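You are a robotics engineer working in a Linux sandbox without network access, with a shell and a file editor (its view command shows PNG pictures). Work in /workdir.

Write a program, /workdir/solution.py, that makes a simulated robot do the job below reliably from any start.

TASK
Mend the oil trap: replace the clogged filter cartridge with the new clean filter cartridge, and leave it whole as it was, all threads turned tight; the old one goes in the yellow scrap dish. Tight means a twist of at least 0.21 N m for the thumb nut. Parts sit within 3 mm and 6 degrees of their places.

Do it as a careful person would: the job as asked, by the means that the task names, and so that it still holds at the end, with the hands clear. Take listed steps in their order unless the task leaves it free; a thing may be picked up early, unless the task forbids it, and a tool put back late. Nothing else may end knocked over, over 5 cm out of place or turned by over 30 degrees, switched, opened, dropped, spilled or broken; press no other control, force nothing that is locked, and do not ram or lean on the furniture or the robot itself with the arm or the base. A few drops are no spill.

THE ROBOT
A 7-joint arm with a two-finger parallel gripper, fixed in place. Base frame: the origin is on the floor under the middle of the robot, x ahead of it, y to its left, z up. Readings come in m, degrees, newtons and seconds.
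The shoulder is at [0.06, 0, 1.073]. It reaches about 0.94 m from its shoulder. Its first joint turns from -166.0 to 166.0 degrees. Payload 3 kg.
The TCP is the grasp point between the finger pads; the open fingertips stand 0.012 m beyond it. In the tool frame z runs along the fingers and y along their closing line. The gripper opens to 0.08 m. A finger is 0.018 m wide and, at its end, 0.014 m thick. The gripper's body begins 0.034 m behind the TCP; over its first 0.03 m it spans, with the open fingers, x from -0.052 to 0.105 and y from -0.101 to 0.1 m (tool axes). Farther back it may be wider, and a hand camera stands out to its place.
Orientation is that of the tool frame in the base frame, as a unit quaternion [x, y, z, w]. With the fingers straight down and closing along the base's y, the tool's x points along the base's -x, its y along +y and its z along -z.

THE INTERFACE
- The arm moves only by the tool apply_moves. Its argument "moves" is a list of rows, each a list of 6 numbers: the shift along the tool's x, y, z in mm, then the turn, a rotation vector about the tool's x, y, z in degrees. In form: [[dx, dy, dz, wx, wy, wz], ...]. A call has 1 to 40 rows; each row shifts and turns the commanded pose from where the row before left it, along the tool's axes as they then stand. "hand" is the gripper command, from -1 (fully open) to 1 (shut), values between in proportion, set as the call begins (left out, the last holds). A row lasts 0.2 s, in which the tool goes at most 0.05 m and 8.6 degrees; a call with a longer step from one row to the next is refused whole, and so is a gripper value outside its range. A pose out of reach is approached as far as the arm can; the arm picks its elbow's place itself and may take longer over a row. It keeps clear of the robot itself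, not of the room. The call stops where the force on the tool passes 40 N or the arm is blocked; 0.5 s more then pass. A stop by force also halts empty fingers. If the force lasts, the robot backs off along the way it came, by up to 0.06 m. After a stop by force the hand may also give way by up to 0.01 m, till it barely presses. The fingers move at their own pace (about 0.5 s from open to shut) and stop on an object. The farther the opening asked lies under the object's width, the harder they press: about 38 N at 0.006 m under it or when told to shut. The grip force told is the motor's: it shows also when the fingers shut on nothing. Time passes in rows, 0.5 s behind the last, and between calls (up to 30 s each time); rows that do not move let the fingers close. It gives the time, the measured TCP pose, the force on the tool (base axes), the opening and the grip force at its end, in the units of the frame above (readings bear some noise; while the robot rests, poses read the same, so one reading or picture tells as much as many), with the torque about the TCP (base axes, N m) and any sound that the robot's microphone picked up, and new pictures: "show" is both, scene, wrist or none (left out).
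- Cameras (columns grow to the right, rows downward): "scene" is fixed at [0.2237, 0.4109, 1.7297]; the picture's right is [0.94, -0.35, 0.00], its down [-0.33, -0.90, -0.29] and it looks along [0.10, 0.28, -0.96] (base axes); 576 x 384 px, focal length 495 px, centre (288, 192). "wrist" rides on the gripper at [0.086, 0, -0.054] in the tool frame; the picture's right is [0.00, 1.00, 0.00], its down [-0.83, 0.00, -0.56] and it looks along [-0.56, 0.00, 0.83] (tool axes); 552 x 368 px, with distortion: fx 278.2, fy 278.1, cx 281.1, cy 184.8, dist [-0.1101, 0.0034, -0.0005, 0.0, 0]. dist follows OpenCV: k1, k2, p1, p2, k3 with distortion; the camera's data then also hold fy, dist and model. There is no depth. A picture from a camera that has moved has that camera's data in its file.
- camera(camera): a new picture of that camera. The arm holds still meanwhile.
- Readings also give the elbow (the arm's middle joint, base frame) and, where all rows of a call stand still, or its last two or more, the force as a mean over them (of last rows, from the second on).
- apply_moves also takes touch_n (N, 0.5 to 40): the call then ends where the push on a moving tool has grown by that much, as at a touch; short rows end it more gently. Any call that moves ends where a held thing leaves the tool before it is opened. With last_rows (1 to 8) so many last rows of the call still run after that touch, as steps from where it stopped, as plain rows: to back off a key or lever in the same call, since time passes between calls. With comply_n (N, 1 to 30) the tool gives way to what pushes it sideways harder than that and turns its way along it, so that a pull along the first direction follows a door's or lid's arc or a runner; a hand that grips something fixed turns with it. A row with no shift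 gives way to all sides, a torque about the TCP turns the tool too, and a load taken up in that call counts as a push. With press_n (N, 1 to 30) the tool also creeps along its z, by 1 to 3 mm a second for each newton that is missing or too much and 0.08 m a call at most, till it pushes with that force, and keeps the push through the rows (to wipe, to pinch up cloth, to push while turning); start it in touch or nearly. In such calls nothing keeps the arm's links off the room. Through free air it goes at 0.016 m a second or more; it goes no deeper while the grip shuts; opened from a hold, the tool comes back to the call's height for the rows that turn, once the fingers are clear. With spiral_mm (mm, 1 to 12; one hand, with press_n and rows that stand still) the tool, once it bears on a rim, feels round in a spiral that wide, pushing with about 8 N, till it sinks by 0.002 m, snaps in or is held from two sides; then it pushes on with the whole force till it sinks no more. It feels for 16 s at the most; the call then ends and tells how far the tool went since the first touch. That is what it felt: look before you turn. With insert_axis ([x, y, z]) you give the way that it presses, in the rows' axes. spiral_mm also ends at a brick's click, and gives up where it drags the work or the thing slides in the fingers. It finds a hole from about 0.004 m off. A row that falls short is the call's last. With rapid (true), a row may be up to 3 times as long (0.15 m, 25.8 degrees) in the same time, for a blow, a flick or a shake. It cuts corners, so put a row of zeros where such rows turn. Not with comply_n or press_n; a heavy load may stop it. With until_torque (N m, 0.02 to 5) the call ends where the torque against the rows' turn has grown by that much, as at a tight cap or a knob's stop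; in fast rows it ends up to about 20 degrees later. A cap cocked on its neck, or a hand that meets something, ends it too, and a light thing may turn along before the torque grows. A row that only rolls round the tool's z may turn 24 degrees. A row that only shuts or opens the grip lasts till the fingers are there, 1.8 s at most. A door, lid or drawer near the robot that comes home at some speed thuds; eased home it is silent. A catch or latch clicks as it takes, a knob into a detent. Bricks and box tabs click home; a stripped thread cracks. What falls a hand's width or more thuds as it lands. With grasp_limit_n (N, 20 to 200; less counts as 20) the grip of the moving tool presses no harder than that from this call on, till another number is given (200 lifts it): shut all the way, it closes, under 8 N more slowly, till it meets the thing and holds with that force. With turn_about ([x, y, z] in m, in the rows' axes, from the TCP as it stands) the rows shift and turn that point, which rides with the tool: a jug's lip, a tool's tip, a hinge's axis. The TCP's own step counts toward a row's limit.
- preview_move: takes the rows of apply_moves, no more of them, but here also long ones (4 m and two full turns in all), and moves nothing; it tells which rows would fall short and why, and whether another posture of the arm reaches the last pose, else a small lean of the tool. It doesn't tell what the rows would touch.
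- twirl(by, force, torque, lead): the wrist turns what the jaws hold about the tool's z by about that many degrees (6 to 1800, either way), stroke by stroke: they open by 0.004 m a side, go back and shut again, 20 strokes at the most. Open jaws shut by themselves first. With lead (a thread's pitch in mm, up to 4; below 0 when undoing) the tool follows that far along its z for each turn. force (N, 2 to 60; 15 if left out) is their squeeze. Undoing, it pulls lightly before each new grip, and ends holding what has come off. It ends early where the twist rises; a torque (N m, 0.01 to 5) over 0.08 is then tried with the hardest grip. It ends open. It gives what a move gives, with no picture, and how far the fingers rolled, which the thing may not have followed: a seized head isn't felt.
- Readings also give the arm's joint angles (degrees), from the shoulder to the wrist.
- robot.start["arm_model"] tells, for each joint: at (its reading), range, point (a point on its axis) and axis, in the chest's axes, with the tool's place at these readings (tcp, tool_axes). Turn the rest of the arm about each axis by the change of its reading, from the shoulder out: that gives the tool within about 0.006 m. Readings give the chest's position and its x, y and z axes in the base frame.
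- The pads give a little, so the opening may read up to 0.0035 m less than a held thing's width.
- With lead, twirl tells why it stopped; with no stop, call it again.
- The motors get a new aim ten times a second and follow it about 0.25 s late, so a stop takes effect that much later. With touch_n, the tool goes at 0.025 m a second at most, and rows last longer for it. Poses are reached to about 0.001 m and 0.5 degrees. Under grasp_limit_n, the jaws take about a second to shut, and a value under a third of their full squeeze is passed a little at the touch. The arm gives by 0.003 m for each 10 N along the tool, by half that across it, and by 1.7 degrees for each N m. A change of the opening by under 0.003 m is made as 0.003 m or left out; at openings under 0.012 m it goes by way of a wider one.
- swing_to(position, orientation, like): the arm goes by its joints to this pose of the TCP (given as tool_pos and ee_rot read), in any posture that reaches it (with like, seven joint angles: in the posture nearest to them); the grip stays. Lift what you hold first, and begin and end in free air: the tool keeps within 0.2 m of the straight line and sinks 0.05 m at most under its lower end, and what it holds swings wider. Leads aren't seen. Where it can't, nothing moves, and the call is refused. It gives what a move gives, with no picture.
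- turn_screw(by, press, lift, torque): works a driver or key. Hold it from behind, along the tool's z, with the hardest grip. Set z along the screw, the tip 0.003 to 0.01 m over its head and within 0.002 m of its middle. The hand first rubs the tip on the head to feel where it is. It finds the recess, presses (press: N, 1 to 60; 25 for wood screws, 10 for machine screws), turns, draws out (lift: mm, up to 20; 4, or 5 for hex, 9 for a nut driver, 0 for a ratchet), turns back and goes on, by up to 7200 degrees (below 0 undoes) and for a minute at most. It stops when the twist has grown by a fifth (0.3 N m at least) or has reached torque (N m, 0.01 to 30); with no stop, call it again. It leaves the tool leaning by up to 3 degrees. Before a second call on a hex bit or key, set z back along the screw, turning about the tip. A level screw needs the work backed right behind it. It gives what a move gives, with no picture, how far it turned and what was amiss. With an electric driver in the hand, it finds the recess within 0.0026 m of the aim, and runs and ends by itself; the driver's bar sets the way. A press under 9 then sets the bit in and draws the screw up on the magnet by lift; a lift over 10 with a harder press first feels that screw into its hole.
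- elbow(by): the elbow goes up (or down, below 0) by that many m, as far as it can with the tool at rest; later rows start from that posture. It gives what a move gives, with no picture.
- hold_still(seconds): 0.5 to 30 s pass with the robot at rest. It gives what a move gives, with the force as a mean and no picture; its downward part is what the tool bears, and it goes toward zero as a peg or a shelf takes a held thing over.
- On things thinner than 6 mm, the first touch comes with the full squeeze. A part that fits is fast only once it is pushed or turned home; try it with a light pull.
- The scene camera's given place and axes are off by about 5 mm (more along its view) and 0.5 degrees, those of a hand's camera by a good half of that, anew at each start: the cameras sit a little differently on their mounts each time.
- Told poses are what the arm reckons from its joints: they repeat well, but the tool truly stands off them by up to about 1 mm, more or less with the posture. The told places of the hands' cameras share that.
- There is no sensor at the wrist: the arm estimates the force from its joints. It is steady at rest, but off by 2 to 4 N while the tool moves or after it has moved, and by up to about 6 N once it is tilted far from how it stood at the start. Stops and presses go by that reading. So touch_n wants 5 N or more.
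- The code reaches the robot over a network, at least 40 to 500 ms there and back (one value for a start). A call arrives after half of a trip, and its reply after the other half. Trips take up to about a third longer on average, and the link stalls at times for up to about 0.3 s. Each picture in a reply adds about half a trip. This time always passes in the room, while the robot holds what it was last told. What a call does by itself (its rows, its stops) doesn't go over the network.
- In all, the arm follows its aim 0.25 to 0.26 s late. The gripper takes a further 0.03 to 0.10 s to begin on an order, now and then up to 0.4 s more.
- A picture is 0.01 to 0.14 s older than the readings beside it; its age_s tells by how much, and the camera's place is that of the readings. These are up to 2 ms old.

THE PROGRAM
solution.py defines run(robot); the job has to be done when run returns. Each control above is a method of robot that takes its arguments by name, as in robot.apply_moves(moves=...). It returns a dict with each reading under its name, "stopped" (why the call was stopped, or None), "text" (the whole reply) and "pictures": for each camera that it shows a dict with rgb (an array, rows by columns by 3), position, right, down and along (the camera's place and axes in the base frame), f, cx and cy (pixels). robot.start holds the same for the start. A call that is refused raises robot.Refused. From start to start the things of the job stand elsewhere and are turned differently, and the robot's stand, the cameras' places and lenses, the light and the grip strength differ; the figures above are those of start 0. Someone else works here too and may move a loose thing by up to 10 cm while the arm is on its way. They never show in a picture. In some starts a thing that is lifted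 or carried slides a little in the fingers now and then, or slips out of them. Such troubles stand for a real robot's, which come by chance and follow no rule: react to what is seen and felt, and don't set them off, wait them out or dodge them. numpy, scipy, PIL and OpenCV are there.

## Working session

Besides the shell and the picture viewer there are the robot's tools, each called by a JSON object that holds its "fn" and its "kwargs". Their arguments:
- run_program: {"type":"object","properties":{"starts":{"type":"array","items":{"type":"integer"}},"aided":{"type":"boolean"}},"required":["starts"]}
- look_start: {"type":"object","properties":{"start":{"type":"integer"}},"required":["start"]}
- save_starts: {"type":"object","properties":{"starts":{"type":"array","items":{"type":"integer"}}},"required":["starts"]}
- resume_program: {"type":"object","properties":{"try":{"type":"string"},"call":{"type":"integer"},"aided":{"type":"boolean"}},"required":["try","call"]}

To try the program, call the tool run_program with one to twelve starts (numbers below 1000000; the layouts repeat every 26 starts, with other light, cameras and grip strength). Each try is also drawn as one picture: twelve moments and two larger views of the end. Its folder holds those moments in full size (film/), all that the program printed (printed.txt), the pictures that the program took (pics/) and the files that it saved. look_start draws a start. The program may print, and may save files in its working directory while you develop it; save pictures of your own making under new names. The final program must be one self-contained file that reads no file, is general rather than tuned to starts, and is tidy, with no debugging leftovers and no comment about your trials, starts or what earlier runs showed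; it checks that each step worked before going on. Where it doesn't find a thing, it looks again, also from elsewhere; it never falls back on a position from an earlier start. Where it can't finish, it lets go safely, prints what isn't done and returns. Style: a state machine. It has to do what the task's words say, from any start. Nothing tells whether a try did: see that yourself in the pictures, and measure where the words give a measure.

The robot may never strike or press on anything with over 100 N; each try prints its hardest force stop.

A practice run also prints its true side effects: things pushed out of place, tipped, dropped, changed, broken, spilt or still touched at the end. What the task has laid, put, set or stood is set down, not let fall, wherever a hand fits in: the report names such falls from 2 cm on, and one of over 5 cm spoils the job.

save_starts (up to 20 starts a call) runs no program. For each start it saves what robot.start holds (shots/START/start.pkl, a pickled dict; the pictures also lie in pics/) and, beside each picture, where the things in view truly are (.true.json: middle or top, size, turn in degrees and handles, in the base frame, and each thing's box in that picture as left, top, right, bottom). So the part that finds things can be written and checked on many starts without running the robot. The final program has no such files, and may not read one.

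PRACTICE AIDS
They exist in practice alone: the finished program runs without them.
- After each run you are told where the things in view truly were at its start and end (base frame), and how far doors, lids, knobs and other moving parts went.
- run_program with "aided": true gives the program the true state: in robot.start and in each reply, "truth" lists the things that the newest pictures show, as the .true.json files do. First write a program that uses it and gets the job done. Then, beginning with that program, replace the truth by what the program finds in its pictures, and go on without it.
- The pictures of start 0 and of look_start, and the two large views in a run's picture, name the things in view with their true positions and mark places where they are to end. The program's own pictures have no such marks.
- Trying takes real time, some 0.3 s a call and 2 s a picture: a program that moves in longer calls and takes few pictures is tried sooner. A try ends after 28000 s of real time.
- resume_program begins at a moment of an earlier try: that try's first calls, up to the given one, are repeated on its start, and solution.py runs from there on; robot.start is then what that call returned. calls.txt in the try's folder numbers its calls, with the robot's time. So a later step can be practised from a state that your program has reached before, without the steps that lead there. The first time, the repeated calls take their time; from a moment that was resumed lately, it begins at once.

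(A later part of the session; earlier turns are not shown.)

```bash
cd /workdir && cat src/f_bench.py
```

```text
# ----------------------------------------------------------------- the bench

HAND_ROOM = 0.005  # the least room that a planned pose leaves round the hand
MAT_MARGIN = 0.075  # the mat under the board shows round it by this much at most
LEAFLET_FOOT = 0.19  # the leaflet stands at least this far behind the board's middle
LYING = tilted(90)
STAND_UP_PITCH = -28.0
TOPPLE = 14.0  # a hand that is short of room leaves out this much of a quarter turn, and the thing topples the rest
TILTS = {NUT: (0, TOPPLE, 90, 90 + TOPPLE, 180), CLEAN: (0, TOPPLE, 90), BOWL: (0, 90, 180)}  # for setting down
RIM_CLEARANCE = 0.0145  # a fallen thing may be gripped by its ends this much higher, as over the dish's rim
PUSH_OPENING, PUSH_LIFT, PUSH_STROKE = 0.04, 0.008, 0.03  # with which a finger pushes the bar over
BAR_OFFSETS = (0, 0.03, -0.03, 0.05, -0.05)  # from its middle, at which the loose bar may be gripped or touched
ROLLS = np.arange(ROLL_RANGE[0] + 5, ROLL_RANGE[1], 10)  # that are tried where the hand is free to turn


def thinned(places, count):
    """At most so many of the places: the first ones, and ever fewer of the later ones."""
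    return places[np.unique(np.geomspace(1, len(places) + 1, count).astype(int))[:-1] - 1]


def crosswise(held):
    """Which of the tool's x (0) and y (1) runs across the axis of a round thing that is held so."""
    return int(abs(held[1, 2]) < 0.7)


def nearest_first(places, here):
    turned = np.abs(wrap(bearing(places[:, :3, 0].T) - bearing(here[:3, 0])))
    return places[np.argsort(length((places - here)[:, :3, 3]) + 0.0007 * turned)]


class Thing:
    """A thing of the job. It rests on the bench, sits on the trap or is in the hand."""

    def __init__(self, name, shape, width=0.0, grip_height=0.0, seat=None, squeeze=200):
        self.name, self.shape, self.width, self.grip_height = name, shape, width, grip_height
        self.seat, self.squeeze = None if seat is None else frame(seat), squeeze
        self.holder, self.local = None, None
        self.fallen_at = None  # where it has dropped out of the fingers, until they have it true again
        self.outlined = not shape.glass  # whether its edges tell where the trap is, as they do until it is taken off

    @property
    def pose(self):
        """None as long as the thing has not been seen."""
        if self.holder is None:
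            return self.local
        return None if self.holder.pose is None else self.holder.pose @ self.local

    @property
    def middle(self):
        return carry(self.pose, self.shape.middle)

    @property
    def lying(self):
        return self.shape.lies(self.pose)

    @property
    def askew(self):
        return not close_by(self.pose, self.shape.levelled(self.pose), np.inf, 10 if self.shape is NUT else 5)

    @property
    def awry(self):
        """Whether a grip on it would not be true enough to fit it."""
        return self.askew or self.shape is NUT and lean(self.pose) > 45

    @property
    def fallen(self):
        return self.fallen_at is not None

    @property
    def tumbled(self):
        """Whether it is looked for in all attitudes; glass shows too faintly for that."""
        return self.fallen and not self.shape.glass

    def is_endwise(self, tool):
        """Whether the fingers of a tool close on its end faces."""
        return abs(tool[:3, 1] @ self.pose[:3, 2]) > 0.7

    def width_for(self, tool):
        return self.shape.height if self.is_endwise(tool) else self.width

    def opening_for(self, tool):
        return min(FULL_OPENING, self.width_for(tool) + (0.019 if self.shape.glass else 0.014))

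    def follow(self, tool, pose):
        """Where a tool belongs now that was placed for the thing at another pose."""
        if self.shape.round and not self.lying:
            return frame((self.pose - pose)[:3, 3]) @ tool
        return self.pose @ inverse(pose) @ tool

    def put(self, pose, holder=None):
        self.holder, self.local = holder, pose if holder is None else inverse(holder.pose) @ pose

    @contextmanager
    def supposed_at(self, place):
        actual = self.holder, self.local
        self.put(place)
        yield
        self.holder, self.local = actual

    def is_part_of(self, thing):
        return thing is self or thing is self.holder


class Bench:
    """What is known of the things, and the choice of grips and places that this allows."""

    def __init__(self):
        self.board = Thing("board", BOARD)
        self.dish = Thing("scrap dish", DISH)
        self.trap = Thing("oil trap", BASE, 0.026, BAR_SEAT + 0.0135)
        self.clean = Thing("clean cartridge", CLEAN, 0.038, 0.041, UP * RECESS_FLOOR, 25)
        self.clogged = Thing("clogged cartridge", CLOGGED, 0.038, 0.041, UP * RECESS_FLOOR, 25)
        self.bowl = Thing("bowl", BOWL, 0.058, 0.049, UP * RECESS_FLOOR, 25)
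        self.bar = Thing("clamp bar", BAR, 0.026, 0.0135, UP * BAR_SEAT)
        self.nuts = [Thing(name, NUT, 0.028, 0.0145, (side * STUD_SPACING, 0, NUT_SEAT))
                     for name, side in (("first thumb nut", -1), ("second thumb nut", 1))]
        for part in (self.clogged, self.bowl, self.bar, *self.nuts):
            part.holder, part.local = self.trap, part.seat
        self.things = [self.dish, self.trap, self.clean, self.clogged, self.bowl, self.bar, *self.nuts]
        self.mat_views = []
        self.blocked = []  # shapes and poses at which setting a thing down has failed
        self.barred = []  # leaning poses of the tool that the arm could not get into

    def others(self, thing):
        """The shapes and poses of all known things but this one and its parts."""
        return [(other.shape, other.pose) for other in self.things
                if not other.is_part_of(thing) and other.pose is not None]

    def whole(self, thing):
        """A thing's shape with the parts that sit on it."""
        shape = thing.shape
        for part in self.things:
            if part.holder is thing:
                shape = shape.with_part(part.shape, part.local, part.outlined)
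        return shape

    def fixtures(self, thing):
        """The board's peg, and the leaflet as near as it can be with the thing in front of it."""
        foot = LEAFLET_FOOT
        if thing.holder is None and thing.pose is not None:
            foot = max(foot, carry(inverse(self.board.pose) @ thing.pose, thing.shape.skin)[:, 1].max() + 0.006)
        return [(PEG, self.board.pose), (LEAFLET, self.board.pose @ frame((0, foot, 0)))]

    def obstacles(self, thing):
        """What a thing and the hand at it keep clear of, with the clogged cartridge's future place."""
        to_come = self.dish_places()[:1] if self.clogged.holder is self.trap and thing is not self.clogged else []
        return self.others(thing) + self.fixtures(thing) + [(CLOGGED, place) for place in to_come]

    def inside(self, thing, points):
        """How far inside a thing's footprint the points lie."""
        return -thing.shape.solids[0].beside(carry(inverse(thing.pose), points))

    def floor(self, points, thing=None):
        """The height of what a thing would stand on at these points."""
        overhang = 0.008 if thing is None else 0.6 * thing.shape.half_width
        height = BOARD_TOP - BOARD_THICKNESS * (self.inside(self.board, points) < -overhang)
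        if thing not in (None, self.dish, self.trap):
            ledges = [(self.trap, BLOCK_TOP), (self.bar, BAR.height)] * thing.fallen
            for support, top in [(self.dish, DISH_FLOOR), *ledges]:
                if support.pose is not None and support is not thing:
                    height = np.where(self.inside(support, points) > 0, support.pose[2, 3] + top, height)
        return height

    def could_be(self, thing, pose):
        """Whether a thing at a pose would touch the bench or another thing, without being sunk in any of them."""
        skin, middle = carry(pose, thing.shape.skin), carry(pose, thing.shape.middle)
        gaps = [(skin[:, 2] - self.floor(skin).min()).min(), max(0, (skin[:, 2] - self.floor(skin)).min())]
        for shape, place in self.others(thing):
            room = min(gap(thing.shape, pose, shape, place) + 0.001,
                       shape.distance(carry(inverse(place), middle)) - 0.005)
            gaps.append(max(0, room) if shape is DISH else room)
        return -0.0035 < min(gaps) < 0.005

    def bed(self, thing):
        """Takes a thing that seems nearly level for level, and one that seems nearly on the floor for on it."""
        if not thing.askew:
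            pose = thing.shape.levelled(thing.pose)
            height = underside(thing.shape, pose) - self.floor(thing.middle, thing)
            thing.put(raised(pose, -height * (abs(height) < 0.004)))

    def on_mat(self, points):
        """Whether a picture has shown the bare mat at these points."""
        return np.max([view.sample(view.project(points), view.mat) for view in self.mat_views], 0) > 0.5

    def room(self, thing, tool, opening=None):
        """The room round the open hand at a thing, and round the wrist of a leaning one, counted up to 2 cm. The
        fingertips may seem to reach a little below a held thing."""
        hand = hand_shape(opening or thing.opening_for(tool))
        skin = carry(tool, hand.skin)
        behind_tips = skin[hand.skin[:, 2] < -0.03]
        lowest = skin[:, 2].min() + 0.0025 * (thing.holder not in (None, self.trap))
        gaps = [gap(hand, tool, shape, pose) for shape, pose in [*self.obstacles(thing), (BOARD, self.board.pose)]
                if summit(shape, pose) > lowest and length((pose - tool)[:2, 3]) < shape.span + 0.16]
        if lean(tool) < 165:
            wrist = wrist_for(tool)
            gaps += [gap(WRIST, wrist, shape, pose) for shape, pose in self.others(thing)
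                     if summit(shape, pose) > underside(WRIST, wrist) - 0.02]
        return min(0.02, (behind_tips[:, 2] - self.floor(behind_tips)).min(), *gaps)

    def roomiest(self, thing, tools, roll=45, opening=None):
        """Those poses of the tool that are in reach and leave room, the best first."""
        rated = [(self.room(thing, tool, opening), tool) for tool in tools
                 if in_reach(tool) and not any(close_by(tool, barred, 0.08, 20) for barred in self.barred)]
        rated.sort(key=lambda pair: abs(roll_of(pair[1]) - roll) * 2e-5 + abs(pair[1][2, 1]) * 0.03 - pair[0])
        return [tool for room, tool in rated if room >= HAND_ROOM]

    def grip(self, thing, heading, pitch):
        """The tool's pose for gripping a thing; a lying one is taken near its top or by both ends, by the upright
        hand with the fingertips higher than the board's peg. The hand tilts with a thing that is askew."""
        shape, axes, level = thing.shape, tool_axes(heading, pitch), thing.shape.levelled(thing.pose)
        if thing.lying:
            above_axis = 0.0025 if abs(pitch) > 5 and shape.round else max(0.0025, 0.0235 - shape.half_width)
            along = shape.middle if thing.is_endwise(axes) else max(shape.height - 0.017, shape.height / 1.5) * UP
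            point = carry(level, along) - above_axis * axes[:, 2]
        else:
            height = max(thing.grip_height, 0.0015 + np.abs(axes[2]) @ (0.009, 0, FINGERTIP))
            point = carry(level, shape.middle) - shape.middle + height * UP
        return thing.pose @ inverse(level) @ frame(point, axes)

    def grips(self, thing, steepest=40):
        """The grips that a thing allows where it is, the most upright first."""
        level, shifts = thing.shape.levelled(thing.pose), [np.zeros(3)]
        if not thing.shape.round:
            headings = bearing(level[:3, 0]) + np.array([0, 180])
        elif thing.lying:
            headings = bearing(level[:3, 2]) + np.arange(0, 360, 180 if thing.shape.glass else 90)
        else:
            headings = azimuth(thing.middle) + ROLLS
        if thing is self.bar and thing.holder is None:
            shifts = np.outer(BAR_OFFSETS, thing.pose[:3, 0])
        for pitch, shift in product(range(0, (10 if thing is self.trap else steepest) + 1, 10), shifts):
            tools = [frame(shift) @ self.grip(thing, heading, way) for heading in headings for way in {pitch, -pitch}]
            higher = [raised(tool, RIM_CLEARANCE) for tool in tools
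                      if thing.fallen and thing.is_endwise(tool) and thing.shape.half_width > RIM_CLEARANCE]
            yield from (tool for tool in self.roomiest(thing, tools) or self.roomiest(thing, higher)
                        if gap(hand_shape(thing.opening_for(tool)), tool, thing.shape, thing.pose) > 0.003)

    def touches(self, thing):
        """The poses at which one fingertip of the wide open hand lies on a thing, the most upright first."""
        shape = thing.shape
        peak = thing.middle + (shape.half_width * UP if thing.lying else shape.middle)
        if thing.askew and shape.round:
            peak = max(carry(thing.pose, shape.skin), key=lambda point: point[2])
        for pitch, offset in product((0, 20, -20, 40, -40, 55), [0] if shape.round else BAR_OFFSETS):
            top, headings = peak + offset * thing.pose[:3, 0], azimuth(thing.middle) + ROLLS
            if thing.lying and shape.round:
                headings = bearing(thing.pose[:3, 2]) + np.arange(0, 360, 180 if pitch else 10)
            tips = [(-0.009 * np.sign(pitch), side * (FULL_OPENING / 2 + 0.007), FINGERTIP) for side in (-1, 1)]
            tools = [frame(top, tool_axes(heading, pitch)) @ inverse(frame(tip))
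                     for heading in headings for tip in tips]
            yield from self.roomiest(thing, tools, opening=FULL_OPENING)[:12]

    def righting_grips(self, thing):
        """The grips from which a swing of the hand stands a round thing up, or lays it down if it is on its head."""
        level = thing.shape.levelled(thing.pose)
        if not thing.shape.round or lean(level) < 45:
            return []
        if thing.lying:
            grips = [self.grip(thing, bearing(-level[:3, 2]), STAND_UP_PITCH + short) for short in (0, TOPPLE)]
            return self.roomiest(thing, grips[:1]) or self.roomiest(thing, grips[1:] * (thing is self.clean))
        pitch = STAND_UP_PITCH + 90 - TOPPLE * (thing.shape is NUT)
        return self.roomiest(thing, [self.grip(thing, heading, pitch) for heading in azimuth(thing.middle) + ROLLS])

    def push_over(self, thing):
        """Where the stroke of the open hand begins and ends that tips the bar from its edge on to its underside, and
        where the bar then lies; None where there is no room for that."""
        if thing is not self.bar or thing.holder or not thing.lying or self.propped(thing):
            return None
        shape, way = thing.shape, -thing.pose[:3, 2]
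        place = upright(*thing.pose[:3, 3] + shape.half_width * (way - UP), bearing(thing.pose[:3, 0]))
        if self.footing(shape, carry(place, shape.skin)[None])[0] > 0.02 \
                and all(gap(shape, place, *obstacle) > 0.012 for obstacle in self.obstacles(thing)):
            for grip in self.grips(thing, 0):
                stroke = [frame(PUSH_LIFT * UP + share * PUSH_STROKE * way) @ grip for share in (0, 1)]
                if len(self.roomiest(thing, stroke, opening=PUSH_OPENING)) == 2:
                    return *stroke, place
        return None

    def propped(self, thing):
        """Whether a loose thing has come to rest on something else, or leaning against it."""
        return thing.askew or underside(thing.shape, thing.pose) > self.floor(thing.middle) + DISH_FLOOR + 0.006

    def handy(self, thing):
        """Whether a thing stands where the upright hand can take it."""
        return not thing.lying and not self.propped(thing) and next(self.grips(thing, 0), None) is not None

    def holds(self, thing, held, goal, roll=45):
        """The tool's poses that bring a thing, held so, to a goal; the best first."""
        spins = [0]
        if thing.shape.round and abs(goal[2, 2]) > 0.99:
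            spins = roll - roll_of(goal @ inverse(held)) + np.arange(0, 360, 10)
        elif thing.shape.round:
            spins = np.array([0, 180]) - bearing(held[crosswise(held)])
        tools = goal @ yawed(spins) @ inverse(held)
        return self.roomiest(thing, tools, roll, thing.opening_for(thing.pose @ inverse(held)))

    def hold_like(self, thing, goal, tool):
        """The hold nearest to this pose of the tool that brings a held thing to a goal."""
        if thing.shape.round:
            axis = crosswise(thing.local)
            goal = goal @ upright(0, 0, 0, bearing(tool[:3, axis] @ goal[:3, :3]) - bearing(thing.local[axis]))
        return goal @ inverse(thing.local)

    def footing(self, shape, outlines):
        """The room that the edges of the board, or of the mat, leave round each of a shape's outlines. On the mat,
        it counts for less toward the table's edge."""
        depth = self.inside(self.board, outlines)
        surroundings = outlines + 0.012 * (outlines - outlines.mean(1, keepdims=True)) / shape.span
        surroundings[..., 2] = BOARD_TOP - BOARD_THICKNESS
        on_mat = (depth.max(1) < -0.01) & (depth.min(1) > -MAT_MARGIN) & self.on_mat(surroundings).all(1)
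        return np.where(on_mat, 0.021 + 0.1 * (MAT_MARGIN + depth.min(1)), np.minimum(0.05, 3 * depth.min(1)))

    def places(self, thing, tilt=0, taken=()):
        """Free places on the board or the mat for a thing at a tilt, the roomiest first."""
        shape = thing.shape
        points = grid(self.board.pose[:3, 3], 0.36, 0.01)
        points[:, 2] = self.floor(points)
        points = points[(radius(points) > 0.4) & (radius(points) < 0.78)]
        attitudes = yawed([0] if shape.round and tilt % 180 == 0 else range(0, 360, 15), tilted(tilt))
        places = posed(points - UP * underside(shape, attitudes[0] @ frame(-shape.middle)), attitudes)
        places = places @ frame(-shape.middle)
        skin = shape.skin[::len(shape.skin) // 24]
        room = in_batches(lambda some: self.footing(shape, carry_all(some, skin)), places)
        places, room = places[room > 0.02], room[room > 0.02]
        outline = carry_all(places, skin)
        for other, pose in [*self.obstacles(thing), *self.blocked, *taken]:
            points = carry(inverse(pose), outline)
            for solid in other.solids:
                room = np.minimum(room, (solid.distance if lean(pose) > 45 else solid.beside)(points).min(1))
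        far = np.maximum(radius(places[:, :3, 3]) - 0.7, 0)
        order = np.argsort(0.01 * length((places - self.trap.pose)[:, :2, 3]) + 0.3 * far - room)
        return places[order[room[order] > 0.012]]

    def righting_room(self, thing):
        """The room that the hand has for setting a thing right where it is, halved for a grip that falls short of
        a quarter turn. It is 0 where the thing can only be taken elsewhere, and less where not even that."""
        if self.push_over(thing):
            return np.inf
        for grip in self.righting_grips(thing):
            return self.room(thing, grip) / (2 if lean(grip) > 160 else 1)
        return -np.inf if next(self.grips(thing, 0), None) is None else 0.0

    def parking(self, thing):
        """Places for a held thing, as upright as its grip allows, that leave room for the parts still to come off
        and for the clean cartridge. At each tilt, those where the hand is short of room come last."""
        taken, tool = [], thing.holder.pose
        for part in (self.bar, self.bowl):
            if part.holder is self.trap:
                taken += [(part.shape, place) for place in self.places(part, taken=taken)[:1]]
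        waiting = self.clean.holder is None and self.clean.pose is not None and self.handy(self.clean)
        for tilt, reserved in product(TILTS.get(thing.shape, (0, 90)), [taken, []] if taken else [[]]):
            narrow = []
            for place in thinned(self.places(thing, tilt, reserved), 1500 if tilt % 180 else 150):
                for hold in self.holds(thing, thing.local, place, roll_of(tool))[:1]:
                    room = self.room(thing, hold, thing.opening_for(tool))
                    with thing.supposed_at(thing.shape.levelled(place)):
                        if waiting and not self.handy(self.clean):
                            continue
                        room = room if tilt < 45 else self.righting_room(thing)
                    if room > 2 * HAND_ROOM:
                        yield place
                    elif room >= 0:
                        narrow.append((round(room, 3), place))
            yield from (place for _, place in sorted(narrow, key=lambda pair: -pair[0]))

    def dish_places(self):
        """Places for a cartridge on the dish's floor: standing, from its middle toward the robot, or else lying."""
        inward = -turn("z", azimuth(self.dish.middle))[:, 0]
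        feet = self.dish.pose[:3, 3] + DISH_FLOOR * UP + np.outer([0, 0.01, 0.02, 0.03], inward)
        lying = posed(feet[:1] + CLOGGED.half_width * UP, yawed(range(0, 360, 45), LYING)) @ frame(-CLOGGED.middle)
        return [frame(foot) for foot in feet if self.inside(self.dish, foot) > 0.032] + [*lying]

    def stud_reach(self, pose):
        return radius(carry(pose, [nut.seat[:3, 3] for nut in self.nuts])).max()

    def way_is_free(self, thing, place, fixed=()):
        """Whether a thing can go straight to a place without coming closer to the other things or the fixed ones."""
        path = [blend(thing.pose, place, share) for share in np.linspace(0, 1, 7)]
        for other in [*self.others(thing), *fixed]:
            gaps = [gap(thing.shape, pose, *other) for pose in path]
            if gaps[-1] < 0.003 or min(gaps) < min(0.008, gaps[0], gaps[-1]) - 0.001:
                return False
        return True

    def can_slide(self, thing, place):
        """Whether a thing can slide straight to a place, staying on the board or on the mat."""
        depth, present = (self.inside(self.board, carry(pose, thing.shape.skin)).min() for pose in (place, thing.pose))
        if underside(thing.shape, place) > BOARD_TOP - BOARD_THICKNESS / 2:
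            return depth > min(0, present) and self.inside(self.board, carry(place, thing.shape.middle)) > 0.01 \
                and self.way_is_free(thing, place, self.fixtures(thing))
        return depth > -MAT_MARGIN and self.way_is_free(thing, place, [*self.fixtures(thing), (BOARD, self.board.pose)])

    def trap_place(self):
        """The nearest place for the trap at which both nuts are well in reach."""
        here, footprint = self.trap.pose, BASE.solids[0].rim(0, 0.02)[0]
        for place in nearest_first(posed(grid(here[:3, 3], 0.16, 0.01), yawed(range(-24, 25, 8), here[:3, :3])), here):
            if self.stud_reach(place) < 0.78 and self.inside(self.board, carry(place, footprint)).min() > 0.003 \
                    and all(gap(BASE, place, *obstacle) > 0.02 for obstacle in self.obstacles(self.trap)) \
                    and self.way_is_free(self.trap, place):
                return place
        raise Trouble("there is no free place for the trap within reach")

    def way_out(self, thing):
        """A touch on a thing's top, and the nearest place where it is easily gripped to which that can draw it.
        A lying thing is drawn lengthways, so that it does not roll. None if there is no such way."""
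        here, touches = thing.pose, [*islice(self.touches(thing), 40)]
        points = grid(here[:3, 3], 0.15, 0.012)
        if thing.lying and thing.shape.round:
            points = carry(here, np.outer(np.arange(-0.15, 0.15, 0.008), UP))
        for place in nearest_first(posed(points, [here]), here):
            if touches and self.can_slide(thing, place):
                with thing.supposed_at(place):
                    room = max((self.room(thing, grip) for grip in self.grips(thing, 40 * thing.lying)), default=0)
                if room > (1.4 if thing.lying else 2) * HAND_ROOM:
                    shifts = [frame((place - here)[:3, 3] * share) for share in np.linspace(1, 0.1, 7)]
                    for touch in touches:
                        if all(self.roomiest(thing, [shift @ touch], opening=FULL_OPENING) for shift in shifts):
                            return touch, place
        return None

    def can_get_at(self, thing):
        return next(self.grips(thing), None) is not None or self.way_out(thing) is not None
```

```bash
cd /workdir && cat dev/chain.py; echo ------; cat dev/chain4.py; echo ------; cat dev/r.py; echo -----; cat src/g_eyes.py
```

```text
"planner-level MC of the whole recovery chain: chain.py part n layouts.."
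exec(open('/workdir/dev/r.py').read())
def states(name='FIT_CLEAN'):
    out={}
    for f in sorted(glob.glob(f'/workdir/runs/0[4-7]*/st_*_{name}.pkl'),reverse=True):
        run=f.split('/')[-2]
        if glob.glob(f'/workdir/runs/{run}/st_*RECOVER.pkl') and not run.startswith('070_start312'):
            if min(glob.glob(f'/workdir/runs/{run}/st_*RECOVER.pkl'))<f: continue
        f=min(glob.glob(f'/workdir/runs/{run}/st_*_{name}.pkl'))
        out.setdefault(int(run.split('start')[1])%26,(run,os.path.basename(f)[3:-4]))
    return out
class Mock(Handling):
    line=''
    def pick(self,thing,grips=None):
        if self.held is thing: return
        g=next(iter((grips or (lambda:self.bench.grips(thing)))()),None)
        if g is None: raise Trouble('X')
        self.arm.pose=g; thing.put(thing.pose,self.arm)
        if not thing.awry: thing.fallen_at=None
        self.arm.pose=self.hover(g)
    def set_down(self,thing,goals,target=None):
        ways=((goal,tool) for goal in goals() for tool in self.bench.holds(thing,thing.local,goal,roll_of(self.arm.pose))[:1])
        goal,tool=next(ways,(None,None))
        if goal is None: raise Trouble('P')
        self.line+='%d>'%round(lean(goal)); p=thing.shape.levelled(goal); thing.put(p); thing.put(raised(p,self.bench.floor(thing.middle)-underside(thing.shape,p)))
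    def seek(self,thing): pass
    def drag(self,thing):
        w=self.bench.way_out(thing)
        if w is None: raise Trouble('R' if radius(thing.middle)>0.8 else 'X')
        thing.put(w[1]); self.line+='d>'
    def tip_over(self,thing):
        thing.put(self.bench.push_over(thing)[2]); self.line+='t>'
def trial(J,th,pose):
    b,H=J.bench,J.handling; H.__class__=Mock; H.line=''
    saved=[(t,t.holder,t.local,t.fallen_at) for t in b.things]; tool=H.arm.pose
    th.put(pose); th.fallen_at=pose
    try: H.fetch(th,b.dish_places if th is b.clogged else lambda:[b.trap.pose@th.seat]); r='ok'
    except Trouble as e: r=str(e)
    for t,h,l,f in saved: t.holder,t.local,t.fallen_at=h,l,f
    H.arm.pose=tool
    return H.line,r
def fallen_pose(b,th,origin,rng,spread=0.05):
    sh=th.shape
    while True:
        c=origin[:3,3]+rng.exponential(spread)*turn('z',rng.uniform(0,360))[:,0]; c[2]=b.floor(c)+sh.span
        q=frame(c,turn('z',rng.uniform(0,360))@LYING)@frame(-sh.middle)
        if any(gap(sh,q,*o)<-0.001 for o in b.others(th)+[(BOARD,b.board.pose)]+b.fixtures(b.trap)) or SURROUNDINGS.beside(carry(inverse(b.board.pose),c))>0: continue
        return q
def load(lay,part):
    J=st(*states()[lay]); b=J.bench
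    for t in b.things:
        if not hasattr(t,'fallen_at'): t.fallen_at=None
    if part=='bowl': b.clean.holder,b.clean.local=b.trap,b.clean.seat
    return J,b,getattr(b,part)
if __name__=='__main__':
    part,n=sys.argv[1],int(sys.argv[2]); stats={}
    for lay in (list(map(int,sys.argv[3:])) or sorted(states())):
        J,b,th=load(lay,part); rng=np.random.default_rng(lay); out=[]; t0=time.time()
        for i in range(n):
            l,r=trial(J,th,fallen_pose(b,th,th.pose,rng)); out.append(l+r); stats[r]=stats.get(r,0)+1
        print(lay,states()[lay][0],' '.join(out),'%.0fs'%(time.time()-t0),flush=True)
    print(stats)
------
"planner-level: READY_CARTRIDGE with the whole scene shifted a little. chain4.py n layouts"
__name__='x'
exec(open('/workdir/dev/chain.py').read())
rng=np.random.default_rng(1)
fs=sorted(f for f in glob.glob('/workdir/runs/0[4-9]*/st_*_READY_CARTRIDGE.pkl') if f==min(glob.glob(os.path.dirname(f)+'/st_*_READY_CARTRIDGE.pkl')))
fs=[f for f in fs if f.split('/')[-2][:3] not in ('058','059','060')]
by={}
for f in fs: by.setdefault(int(f.split('/')[-2].split('start')[1])%26,[]).append(f)
def ld(f):
    J=st(f.split('/')[-2],os.path.basename(f)[3:-4])
    for t in J.bench.things:
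        if not hasattr(t,'fallen_at'): t.fallen_at=None
    return J
for lay in list(map(int,sys.argv[2:])) or sorted(by):
    Js=[ld(f) for f in by[lay]]
    print(lay,'lying' if Js[0].bench.clean.lying else 'stand',' '.join('%.3f/%.3f/%.3f'%(radius(J.bench.clean.middle),J.bench.inside(J.bench.board,J.bench.clean.middle),underside(CLEAN,J.bench.clean.pose)) for J in Js),flush=True)
    out={}
    for i in range(int(sys.argv[1])):
        J=ld(by[lay][i%len(by[lay])]); b=J.bench; H=J.handling; H.__class__=Mock; H.line=''
        b.clean.put(raised(b.clean.pose,b.floor(b.clean.middle)-underside(CLEAN,b.clean.pose)))
        S=frame(rng.normal(0,0.002,3)*(1,1,0))
        for t in (b.board,b.dish,b.trap,b.clean): t.put(frame(rng.normal(0,0.001,3)*(1,1,0))@S@t.pose)
        try: J.ready_cartridge(); r='ok'
        except Trouble as e: r=str(e)
        out[H.line+r]=out.get(H.line+r,0)+1
    if out: print('    ',out,flush=True)
------
"offline replay: J,v = at('020_start3', 18)"
import sys,os,subprocess; sys.path.insert(0,'/workdir/dev')
import pickle,glob,json,time,numpy as np,cv2
src=''.join(open(f).read() for f in sorted(glob.glob('/workdir/src/*.py')))+open('/workdir/dev/hooks.py').read()
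exec(compile(src,'prog','exec'),globals())
print=_print
np.set_printoptions(precision=2,suppress=True,linewidth=200)
class FakeRobot:
    start=dict(tool_pos=[0,0,1],ee_rot=[0,1,0,0],width=0.08); start['joint angles']=[0]*7
    class Refused(Exception): pass
def at(run,n):
    d=f'/workdir/runs/{run}'; s=pickle.load(open(f'{d}/v_{n:03d}.pkl','rb')); J=Dev.job=Job(FakeRobot()); restore(J,s,d); Dev.truth=s['truth']
    vs=[r[0] for r in raw(run) if r[1]=="camera"]; f=sorted(glob.glob(f"{d}/pics/*.json"),key=lambda f:int(os.path.basename(f).split("_")[0]))[vs.index(n)-len(vs)]
    P=json.load(open(f)); P['rgb']=cv2.imread(f[:-4]+'png')[:,:,::-1]
    v=View(P); v.raw=P['rgb']; v.told=v.pose.copy(); v.pose=v.pose@J.eyes.corrections[s['camera']]; v.truth=s['truth']
    return J,v
def views(run): return sorted(int(os.path.basename(f)[2:-4]) for f in glob.glob(f'/workdir/runs/{run}/v_*.pkl'))
def true_pose(thing):
    ts=[t for t in Dev.truth if t['name']==TRUE[thing.name]]
    if not ts: return None
    t=min(ts,key=lambda t:length(thing.middle-t.get('centre',t.get('top'))))
    return upright(*(np.array(t['centre'])-thing.shape.middle),t['yaw'])
def draw(sightings,x,scale=3,im=None):
    v=sightings[0].view
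    if im is None: im=cv2.resize(v.raw[:,:,::-1].copy(),None,fx=scale,fy=scale,interpolation=cv2.INTER_CUBIC)
    for s in sightings:
        m=s.misfit(x); px=s.view.pixels(carry(s.placed(x),s.points))
        for p,e,t in zip(px,m,s.trust):
            cv2.circle(im,tuple(int(round(c*16)) for c in (p+0.5)*scale-0.5),16,(0,255,0) if abs(e)<0.7 and t>0.4 else (0,255,255) if abs(e)<1.5 and t>0.2 else (0,0,255),-1,cv2.LINE_AA,4)
    return im
def overlay(v,shape,pose,bl=(),scale=3,im=None):
    I=inverse(v.pose); s=Sighting(v,shape,lambda x:I@pose,[(a,I@b) for a,b in bl]); s.measure(0,2)
    return draw([s],0,scale,im=im)
def cut(im,v,p,r=70,scale=3):
    c=np.clip(v.project(np.array(p)),r,[v.rgb.shape[1]-r,v.rgb.shape[0]-r]).astype(int)
    return im[(c[1]-r)*scale:(c[1]+r)*scale,(c[0]-r)*scale:(c[0]+r)*scale]
def sheet(ims,cols,out='/tmp/a.png'):
    H=max(i.shape[0] for i in ims);W=max(i.shape[1] for i in ims)
    ims=[np.pad(i,((0,H-i.shape[0]),(0,W-i.shape[1]),(0,0))) for i in ims]
    while len(ims)%cols: ims.append(ims[0]*0)
    cv2.imwrite(out,np.vstack([np.hstack(ims[i:i+cols]) for i in range(0,len(ims),cols)]))
@cache
def raw(run):
    f=open(f'/workdir/runs/{run}/raw.pk','rb'); out=[]
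    while True:
        try: out.append(pickle.load(f))
        except EOFError: return out
def st(run,name):
    d=f'/workdir/runs/{run}'; s=pickle.load(open(glob.glob(f'{d}/st_{name}*.pkl')[0],'rb')); J=Dev.job=Job(FakeRobot()); restore(J,s,d); Dev.truth=s['truth']; return J
-----


# ------------------------------------------------------------------ the eyes

SURROUNDINGS = Solid(0, 0, (0.39, 0.21), at=(0, -0.025))  # where things are looked for, in the board's frame
ROLLING_ROOM = 0.05  # a thing that has fallen is looked for so much farther out
SEARCH_STEP = 2.5  # px between the poses that a search tries
WIDE_STEP = 0.004  # the least distance between them in a wide search
TUMBLE_STEP = 0.005  # and the distance between them in a search through all attitudes
BOARD_BRIGHTNESS = (80, 120)  # grey levels of the board for which the paints are made
# Shares of a shape's crisp support: no need to look further; more than chance gives a free fit; enough to go by.
SURE, PLAIN_TO_SEE, FOUND = 0.85, 0.78, 0.6


class Eyes:
    """Finds the things in the cameras' pictures and notes their poses."""

    def __init__(self, robot, arm, bench):
        self.robot, self.arm, self.bench = robot, arm, bench
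        self.corrections = {"scene": np.eye(4), "wrist": np.eye(4)}  # of the cameras' told places
        self.gains = {"scene": 1.0, "wrist": 1.0}
        self.depth_doubt = 0.006  # of the hand's camera, until it is calibrated

    def view(self, camera="wrist"):
        view = View(self.robot.camera(camera=camera)["pictures"][camera])
        view.pose = view.pose @ self.corrections[camera]
        view.gain = self.gains[camera] = self.gain_for(view) or self.gains[camera]
        return view

    def gain_for(self, view):
        """The gain that gives the board its usual brightness; None where too little of it shows."""
        if self.bench.board.pose is None:
            return None
        pixels = view.project(carry(self.bench.board.pose, BOARD.spots))
        if view.covers(pixels).sum() < 16:
            return None
        light = np.percentile(view.sample(pixels[None, view.covers(pixels)])[..., 1], 40) + 1
        return float(np.clip(light, *BOARD_BRIGHTNESS) / light)

    def blockers(self, view, thing):
        """What may stand between a camera and a thing: the other things, and the hand or its fingers."""
        rides = close_by(view.pose, self.arm.pose, 0.15, np.inf)
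        hand = Shape(finger_solids(self.arm.width)) if rides else hand_shape(FULL_OPENING)
        return [(hand, self.arm.pose), *self.bench.others(thing)]

    def best(self, view, thing, poses, spread, axes=np.eye(3), wary=False):
        """Support, as a share of a crisp one, and pose of the best fit that begins at one of the poses."""
        fits, shape = [(0.0, None)], self.bench.whole(thing)
        for pose in poses:
            yaws = not shape.round or shape.lies(pose)
            support, pose = settle(view, shape, pose, np.multiply(spread, (1, 1, 1, 1, 1, yaws)), axes,
                                   self.blockers(view, thing))
            if wary and thing.shape in (CLEAN, CLOGGED, BOWL):
                support *= view.stands_out(shape, inverse(view.pose) @ pose[None])[0]
            fits.append((support, pose))
        support, pose = max(fits, key=lambda pair: pair[0])
        return support / shape.crisp, pose

    def match_board(self, view):
        ray = view.pose[:3, 2]
        centre = view.pose[:3, 3] + ray * (BOARD_TOP - view.pose[2, 3]) / ray[2]
        rough = likeliest(view, BOARD, grid(centre, 0.6, 0.02), yawed(range(0, 180, 6)), 5, 0.07, False)
        poses = [pose for near in rough for pose in likeliest(
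            view, BOARD, grid(near[:3, 3], 0.04, 0.004), yawed(range(-10, 11), near[:3, :3]), 1)]
        return self.best(view, self.bench.board, poses, (0.01, 0.01, 0, 0, 0, 3))

    def find_board(self, view):
        fits = []
        for gain in (1.0, 0.6, 1.6):
            view.gain = gain
            fits.append(self.match_board(view))
        support, pose = max(fits, key=lambda pair: pair[0])
        if support < FOUND:
            return False
        self.bench.board.put(pose if pose[:3, 1] @ (pose[:3, 3] - SHOULDER) > 0 else pose @ upright(0, 0, 0, 180))
        view.gain = self.gain_for(view) or 1.0
        self.bench.mat_views.append(view)
        return True

    def stances(self, view, thing, centre, step, swing):
        """For each way in which a thing can rest: its attitudes, and how high its middle then is."""
        shape = thing.shape
        if not shape.round:
            turns = np.arange(-swing, swing, np.degrees(step / shape.span))
            turns += 0 if thing.pose is None else bearing(thing.pose[:3, 0])
            on_edge = thing.fallen or thing.pose is not None and thing.lying
            return [(yawed(turns), shape.middle[2])] + [(yawed(turns - 90, LYING), shape.half_width)] * bool(on_edge)
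        stances = [(yawed([0]), shape.middle[2])]
        if shape is NUT and thing.fallen:
            stances.append((yawed([0], tilted(180)), shape.middle[2]))
        if shape in (CLEAN, CLOGGED) or shape is BOWL and (thing.fallen or thing.lying):
            turns = bearing(view.pose[:3, 3] - centre) + np.arange(-90, 90, np.degrees(step / shape.middle[2]))
            stances.append((yawed(turns, LYING), shape.half_width))
        return stances

    def search(self, view, thing, centre, reach, swing=90):
        """Support and pose of the best match for a thing at rest within reach of a point."""
        bench, shape, wide = self.bench, self.bench.whole(thing), reach > 0.05
        fine = SEARCH_STEP * length(view.pose[:3, 3] - centre) / view.focal[0]
        step = max(fine, WIDE_STEP * wide)
        points = grid(centre, reach, step)
        points[:, 2] = bench.floor(points, thing)
        points = points[SURROUNDINGS.beside(carry(inverse(bench.board.pose), points)) < ROLLING_ROOM * thing.fallen]
        others = [other for other in bench.things if other.pose is not None and other is not bench.dish
                  and other.holder is not self.arm and not other.is_part_of(thing)]
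        hand, tool = self.blockers(view, thing)[0]
        into = inverse(tool)
        points = points[~(hand.hides(carry(into, points + shape.middle), carry(into, view.pose[:3, 3]), 0.005) & wide)]
        for other in others * (thing is not bench.trap):
            middles, eye = (carry(inverse(other.pose), point) for point in (points + shape.middle, view.pose[:3, 3]))
            points = points[(other.shape.distance(middles) > 0.005) & ~(other.shape.hides(middles, eye) & wide)]
        doubt = self.depth_doubt * (fine < 0.003)
        points = np.vstack([points + UP * height for height in np.unique(np.arange(-2, 3) * doubt * (not wide))])
        coarse = view.shrunk(fine / step)
        poses = [self.same_way(thing, pose) for attitudes, height in self.stances(view, thing, centre, step, swing)
                 for pose in likeliest(coarse, shape, points + UP * height, attitudes @ frame(-shape.middle),
                                       *((12, shape.span / 4) if wide else (4,)))
                 if all(gap(shape, pose, other.shape, other.pose) > -0.004 for other in others)]
        return self.best(view, thing, poses, (0.005, 0.005, doubt, 0, 0, 5), wary=wide)

    def grounded(self, view, thing, pose):
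        """A pose that its fit has taken across the board's edge goes along the line of sight to the floor there."""
        middle = carry(pose, thing.shape.middle)
        rise, sight = self.bench.floor(middle, thing) - underside(thing.shape, pose), view.pose[:3, 3] - middle
        return frame(sight * rise / sight[2]) @ pose if abs(abs(rise) - BOARD_THICKNESS) < 0.001 else pose

    def match(self, view, thing, centre=None, reach=0.13):
        """Support and pose of a thing where it was or, unless it is plainly there, round about. One view is too
        little to find a tumbled thing anew."""
        fits = [(0.0, None)]
        if thing.pose is not None:
            starts = [frame(shift) @ thing.pose for shift in grid(0, 0.003 * thing.shape.glass, 0.002)]
            height, tilt = (0.001, 1.5) if thing.askew else (self.depth_doubt, 0)
            fits.append(self.best(view, thing, starts, (0.003, 0.003, height, tilt, tilt, 2)))
            if thing.tumbled:
                return fits[-1]
            if fits[-1][0] < SURE or self.depth_doubt:
                fits.append(self.search(view, thing, thing.middle, 0.02, 8))
        if max(support for support, _ in fits) < (FOUND if thing.shape.glass else SURE):
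            fits.append(self.search(view, thing, thing.middle if centre is None else centre, reach))
        support, pose = max(fits, key=lambda pair: pair[0])
        return support, self.grounded(view, thing, pose) if support and thing is not self.bench.trap else pose

    def spot(self, view, thing, centre=None, reach=0.13):
        """Notes where a thing shows, and gives the support; 0 where it does not show."""
        support, pose = self.match(view, thing, centre, reach)
        if support < FOUND:
            return 0.0
        thing.put(pose)
        return support

    def perches(self, thing, centre, reach):
        """The points within reach at which a thing's middle can be while it touches the bench or another thing."""
        points = grid(centre, reach, TUMBLE_STEP)
        points[:, 2] = self.bench.floor(points)
        points = np.vstack([points + UP * height for height in np.arange(0, STUD_TOP + BAR.height, TUMBLE_STEP)])
        room = points[:, 2] - self.bench.floor(points)
        for shape, pose in self.bench.others(thing):
            room = np.minimum(room, np.maximum(shape.distance(carry(inverse(pose), points)), 0.01 * (shape is DISH)))
        return points[(room > 0.004) & (room < np.hypot(thing.shape.span, thing.shape.middle[2]) + TUMBLE_STEP)]

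    def spot_tumbled(self, looks, thing, centre, reach):
        """Notes where a fallen thing shows, in whatever attitude, from views on different sides of a point. Gives
        the support; 0 where it does not show."""
        shape = thing.shape
        starts = likeliest_tumbled([view.shrunk(0.7) for view, _ in looks], shape, self.perches(thing, centre, reach))
        starts += [pose for view, _ in looks for support, pose in [self.search(view, thing, centre, reach)] if support]
        fits = [settle_in(looks, shape, start) for start in starts]
        for support, pose in sorted(fits, key=lambda pair: -pair[0]):
            if support >= FOUND * shape.crisp and self.bench.could_be(thing, pose):
                thing.put(self.same_way(thing, pose))
                self.bench.bed(thing)
                return support / shape.crisp
        return 0.0

    def same_way(self, thing, pose):
        """Only a nut shows which end is its top. Other things stand upright unless they are known not to; if they
        lie, it is the end that it was, or the end that points away from where they have toppled."""
        if thing.shape is NUT:
            return pose
        origin = next(place for place in (thing.fallen_at, thing.pose, self.bench.board.pose) if place is not None)
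        if thing.shape.lies(pose):
            top = origin[:3, 2] if lean(origin) > 45 else carry(pose, thing.shape.middle) - origin[:3, 3]
        else:
            top = -UP if lean(origin) > 170 else UP
        return pose if pose[:3, 2] @ top > 0 else thing.shape.flipped(pose)

    def see_held(self, view, thing):
        """Notes how a thing sits in the fingers. Its weight may have drawn it down; that it has been knocked askew
        is believed only where nothing else fits."""
        if thing.shape.glass:
            return
        tool, spread = self.arm.pose, (0.0005, 0.0005, 0.0015, 0.3, 0.5, 0.3)
        sunk = np.outer(np.arange(-0.002, 0.018, 0.001), -tool[2, :3] * (1, 0, 1))
        askew = np.array([*product(np.arange(-0.012, 0.0121, 0.001), [0], np.arange(-0.006, 0.018, 0.001))])
        support, pose = self.best(view, thing, [thing.pose], spread, tool[:3, :3])
        for shifts, angles, least in ((sunk, [0], FOUND), (askew, range(-24, 25, 2), SURE)):
            if shifts is sunk or support < SURE:
                stances = [tool @ frame(axes=turn("y", angle)) @ thing.local for angle in angles]
                starts = likeliest(view, thing.shape, shifts @ tool[:3, :3].T, stances, 3, 0.002)
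                other_support, other_pose = self.best(view, thing, starts, spread, tool[:3, :3])
                if other_support > max(least, support + 0.08):
                    support, pose = other_support, other_pose
        if support >= FOUND:
            thing.put(pose, self.arm)

    def see_seated(self, view, part):
        """Whether a part shows where it is thought to sit on the trap."""
        support, pose = self.best(view, part, [part.pose], (0.001, 0.001, 0.001, 0, 0, 1))
        return support >= FOUND and close_by(pose, part.pose, 0.003)

    def see_fallen_in(self, view, part):
        """Whether a fallen part shows on its seat or caught a little above it; notes where."""
        trap = self.bench.trap
        seat = trap.pose @ part.seat
        starts = [raised(seat, height) for height in np.arange(0, 0.02, 0.0035)]
        support, pose = self.best(view, part, starts, (0.002, 0.002, 0.002, 0, 0, 1))
        if support < FOUND or length((pose - seat)[:2, 3]) > 0.006:
            return False
        part.put(pose, trap)
        return True

    def gauge(self, looks, nut):
        """Where a nut is on its stud, from views on different sides of it; None if it does not show."""
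        def placed(view):
            return lambda x: inverse(view.pose) @ frame(x) @ nut.pose

        sightings = [Sighting(view, NUT, placed(view), [(shape, inverse(view.pose) @ pose) for shape, pose in blockers])
                     for view, blockers in looks]
        fits = []
        for start in 0.0025 * np.vstack([np.zeros(3), np.eye(3), -np.eye(3)]):
            shift = fit(sightings, [0.003] * 3, (6, 4, 2, 2), start)
            fits.append((np.mean([sighting.support(shift) for sighting in sightings]), shift))
        support, shift = max(fits, key=lambda pair: pair[0])
        return frame(shift) @ nut.pose if support >= FOUND * NUT.crisp else None

    def calibrate(self, looks):
        """Finds how the hand's camera really sits, from views of the trap and where each of them puts it."""
        trap = self.bench.trap
        slopes = np.vstack([np.hstack([-view.pose[:3, :3], np.eye(3)[:, :2]]) for view, _ in looks])
        rough = np.linalg.lstsq(slopes, np.concatenate([pose[:3, 3] - UP * BOARD_TOP for _, pose in looks]), None)[0]
        start = upright(*rough[3:], BOARD_TOP, bearing(trap.pose[:3, 0]))

        def block(x):
            return start @ upright(x[6], x[7], 0, x[8])

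        def placed(view):
            return lambda x: inverse(view.pose @ nudge(x[:6])) @ block(x)

        sightings = [Sighting(view, self.bench.whole(trap), placed(view)) for view, _ in looks]
        x = fit(sightings, [0.005] * 3 + [0.3] * 3 + [0.003, 0.003, 2], (8, 6, 4, 3, 2, 2), np.r_[rough[:3], [0] * 6])
        if min(sighting.support(x) for sighting in sightings) < FOUND * BASE.crisp:
            return False
        self.corrections["wrist"] = self.corrections["wrist"] @ nudge(x[:6])
        self.depth_doubt = 0.0
        trap.put(block(x))
        for view, _ in looks:
            view.pose = view.pose @ nudge(x[:6])
            self.bench.mat_views.append(view)
        return True

    def align_scene(self, shift):
        """Moves the scene camera, and what it has found, by its error."""
        view = self.bench.mat_views[0]
        self.corrections["scene"] = self.corrections["scene"] @ frame(view.pose[:3, :3].T @ shift)
        view.pose = frame(shift) @ view.pose
        for thing in (self.bench.board, self.bench.dish, self.bench.clean):
            if thing.pose is not None:
                thing.put(frame(shift) @ thing.pose)
```

```bash
cd /workdir && sed -n '1,223p' src/a_geom.py
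```

```text
"""Mends the oil trap: opens it, puts the clogged cartridge in the scrap dish, fits the clean one and closes it again.

The state machine is the class Job at the end. It works through Handling and Threads, which move the Arm, look with
the Eyes and keep what they know of the things in the Bench.
"""

from contextlib import contextmanager, suppress
from copy import copy
from enum import Enum
from functools import cache, cached_property
from itertools import islice, product

import cv2
import numpy as np
from scipy.spatial.transform import Rotation


# ------------------------------------------------------------------ geometry

UP = np.array([0.0, 0.0, 1.0])


def turn(axis, degrees):
    return Rotation.from_euler(axis, degrees, degrees=True).as_matrix()


def tilted(degrees):
    """Axes whose z leans toward the base's x by an angle, while their own x stays level."""
    return turn("zy", (90, degrees))


def frame(position=(0, 0, 0), axes=np.eye(3)):
    pose = np.eye(4)
    pose[:3, :3], pose[:3, 3] = axes, position
    return pose


def upright(x, y, z, yaw=0.0):
    return frame((x, y, z), turn("z", yaw))


def nudge(step):
    """The pose of a shift (m) and a rotation vector (degrees)."""
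    return frame(step[:3], Rotation.from_rotvec(step[3:], degrees=True).as_matrix())


def inverse(pose):
    return frame(-pose[:3, :3].T @ pose[:3, 3], pose[:3, :3].T)


def step_between(pose, other):
    step = inverse(pose) @ other
    return np.r_[step[:3, 3], Rotation.from_matrix(step[:3, :3]).as_rotvec(degrees=True)]


def blend(pose, other, share):
    return pose @ nudge(step_between(pose, other) * share)


def close_by(pose, other, distance=0.008, angle=8):
    step = step_between(pose, other)
    return length(step[:3]) < distance and length(step[3:]) < angle


def carry(pose, points):
    return np.asarray(points) @ pose[:3, :3].T + pose[:3, 3]


def carry_all(poses, points):
    return np.einsum("nij,pj->npi", poses[:, :3, :3], points, optimize=True) + poses[:, None, :3, 3]


def raised(pose, height):
    return frame(UP * height) @ pose


def length(vectors):
    return np.linalg.norm(vectors, axis=-1)


def bearing(vector):
    return np.degrees(np.arctan2(vector[1], vector[0]))


def wrap(degrees, period=360.0):
    return (degrees + period / 2) % period - period / 2


def lean(pose):
    """Degrees between a pose's z axis and the vertical."""
    return np.degrees(np.arccos(np.clip(pose[2, 2], -1, 1)))


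class Solid:
    """A prism along z over a rounded rectangle: a box, a cylinder or a tray."""

    def __init__(self, foot, top, half=(0, 0), radius=0.0, at=(0, 0)):
        self.foot, self.top, self.radius = foot, top, radius
        self.half, self.at = np.array(half, float), np.array(at, float)

    def moved(self, shift):
        return Solid(self.foot + shift[2], self.top + shift[2], self.half, self.radius, self.at + shift[:2])

    def beside(self, points):
        out = np.abs(points[..., :2] - self.at) - self.half
        return length(np.maximum(out, 0)) + np.minimum(out.max(-1), 0) - self.radius

    def distance(self, points):
        return np.maximum(self.beside(points), np.maximum(self.foot - points[..., 2], points[..., 2] - self.top))

    def hides(self, points, eye, margin):
        """Whether the prism, grown by a margin, lies between the points and the eye."""
        ways = eye - points + 1e-9
        ends = (np.array([self.foot - margin, self.top + margin]) - points[:, 2:]) / ways[:, 2:]
        level = length(ways[:, :2])
        nearest = ((self.at - points[:, :2]) * ways[:, :2]).sum(1) / level ** 2
        reach = (length(self.half) + self.radius + margin) / level
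        first = np.max([ends.min(1), nearest - reach, 0.001 / length(ways)], 0)
        last = np.min([ends.max(1), nearest + reach, np.ones(len(points))], 0)
        path = points + np.linspace(first, last, 11)[..., None] * ways
        return (first < last) & (self.beside(path) < margin).any(0)

    def rim(self, z, spacing):
        """Line pieces (middle, direction) round the prism at a height."""
        middles, ways = [], []
        for quarter in range(4):
            spin = turn("z", 90 * quarter)[:2, :2]
            across, along = np.roll(self.half, quarter)
            for share in shares(2 * along, spacing):
                middles.append(spin @ (across + self.radius, along * (2 * share - 1)))
                ways.append(spin[:, 1])
            for share in shares(self.radius * np.pi / 2, spacing):
                out = turn("z", 90 * share)[:2, :2]
                middles.append(spin @ ((across, along) + self.radius * out[:, 0]))
                ways.append(spin @ out[:, 1])
        return np.insert(np.array(middles) + self.at, 2, z, 1), np.insert(np.array(ways), 2, 0, 1)

    def flanks(self, eye, spacing):
        """Line pieces of the two sides that bound a cylinder as seen from the eye."""
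        sight = eye[:2] - self.at
        swing = np.degrees(np.arccos(min(1.0, self.radius / length(sight))))
        middles = [(*(self.at + self.radius * turn("z", bearing(sight) + side * swing)[:2, 0]),
                    self.foot + share * (self.top - self.foot))
                   for side in (-1, 1) for share in shares(self.top - self.foot, spacing)]
        return np.array(middles), np.tile(UP, (len(middles), 1))


def shares(span, spacing):
    count = int(np.ceil(span / spacing))
    return (np.arange(count) + 0.5) / max(count, 1)


class Shape:
    """The solids that a thing fills, and the edges and the colour by which a camera knows it."""

    def __init__(self, solids, lines=(), flanks=(), spots=(), paint=None, glass=False, crisp=0.85):
        self.solids, self.lines, self.flanks = solids, list(lines), flanks
        self.spots, self.paint, self.glass = np.array(spots), paint, glass
        self.crisp = crisp  # the support that a good picture gives its outline
        self.round = bool(flanks)
        self.height = max(solid.top for solid in solids)
        self.middle = UP * (self.height + min(solid.foot for solid in solids)) / 2
        self.span = max(length(np.abs(solid.at) + solid.half) + solid.radius for solid in solids)
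        self.half_width = max(solid.half[1] + solid.radius for solid in solids)

    @cached_property
    def skin(self):
        return np.vstack([solid.rim(z, 0.008)[0] for solid in self.solids
                          for z in np.linspace(solid.foot, solid.top, 2 + int((solid.top - solid.foot) / 0.025))])

    def lies(self, pose):
        """Whether it is on its side at a pose."""
        return abs(pose[2, 2]) < (0.55 if self.round else abs(pose[2, 1]))

    def flipped(self, pose):
        return pose @ frame(2 * self.middle, turn("y", 180))

    def levelled(self, pose):
        """A pose, turned about the shape's middle until it stands or lies level."""
        upward = pose[2, 2] * pose[:3, 2]
        if self.lies(pose):
            upward = UP - pose[2, 2] * pose[:3, 2] if self.round else pose[2, 1] * pose[:3, 1]
        pivot = frame(carry(pose, self.middle), turn("z", bearing(upward)))
        return pivot @ frame(axes=turn("y", -bearing((upward[2], length(upward[:2]))))) @ inverse(pivot) @ pose

    def with_part(self, shape, place, outlined):
        """This shape with an upright part on it, whose edges may count as its own."""
        whole = copy(self)
        whole.solids = self.solids + [solid.moved(place[:3, 3]) for solid in shape.solids]
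        if outlined:
            whole.lines = self.lines + [(carry(place, points), ways @ place[:3, :3].T) for points, ways in shape.lines]
        return whole

    def distance(self, points):
        return np.min([solid.distance(points) for solid in self.solids], axis=0)

    def hides(self, points, eye, margin=-0.0002):
        """Whether the shape lies between the points and the eye (all in its own frame)."""
        return np.any([solid.hides(points, eye, margin) for solid in self.solids], axis=0)

    def edges(self, eye):
        """The edge pieces that show from the eye; of glass only the outer contour."""
        pieces = self.lines + [solid.flanks(eye, 0.002) for solid in self.flanks]
        points, ways = (np.vstack(column) for column in zip(*pieces))
        keep = ~self.hides(points, eye)
        if self.glass:
            keep &= ~self.hides(points, 2 * points - eye)
        return points[keep], ways[keep]


def gap(shape, pose, other, other_pose):
    """The room between two shapes; below 0 where they overlap."""
    between = inverse(other_pose) @ pose
    return min(other.distance(carry(between, shape.skin)).min(),
               shape.distance(carry(inverse(between), other.skin)).min())


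def underside(shape, pose):
    return carry(pose, shape.skin)[:, 2].min()


def summit(shape, pose):
    return carry(pose, shape.skin)[:, 2].max()
```

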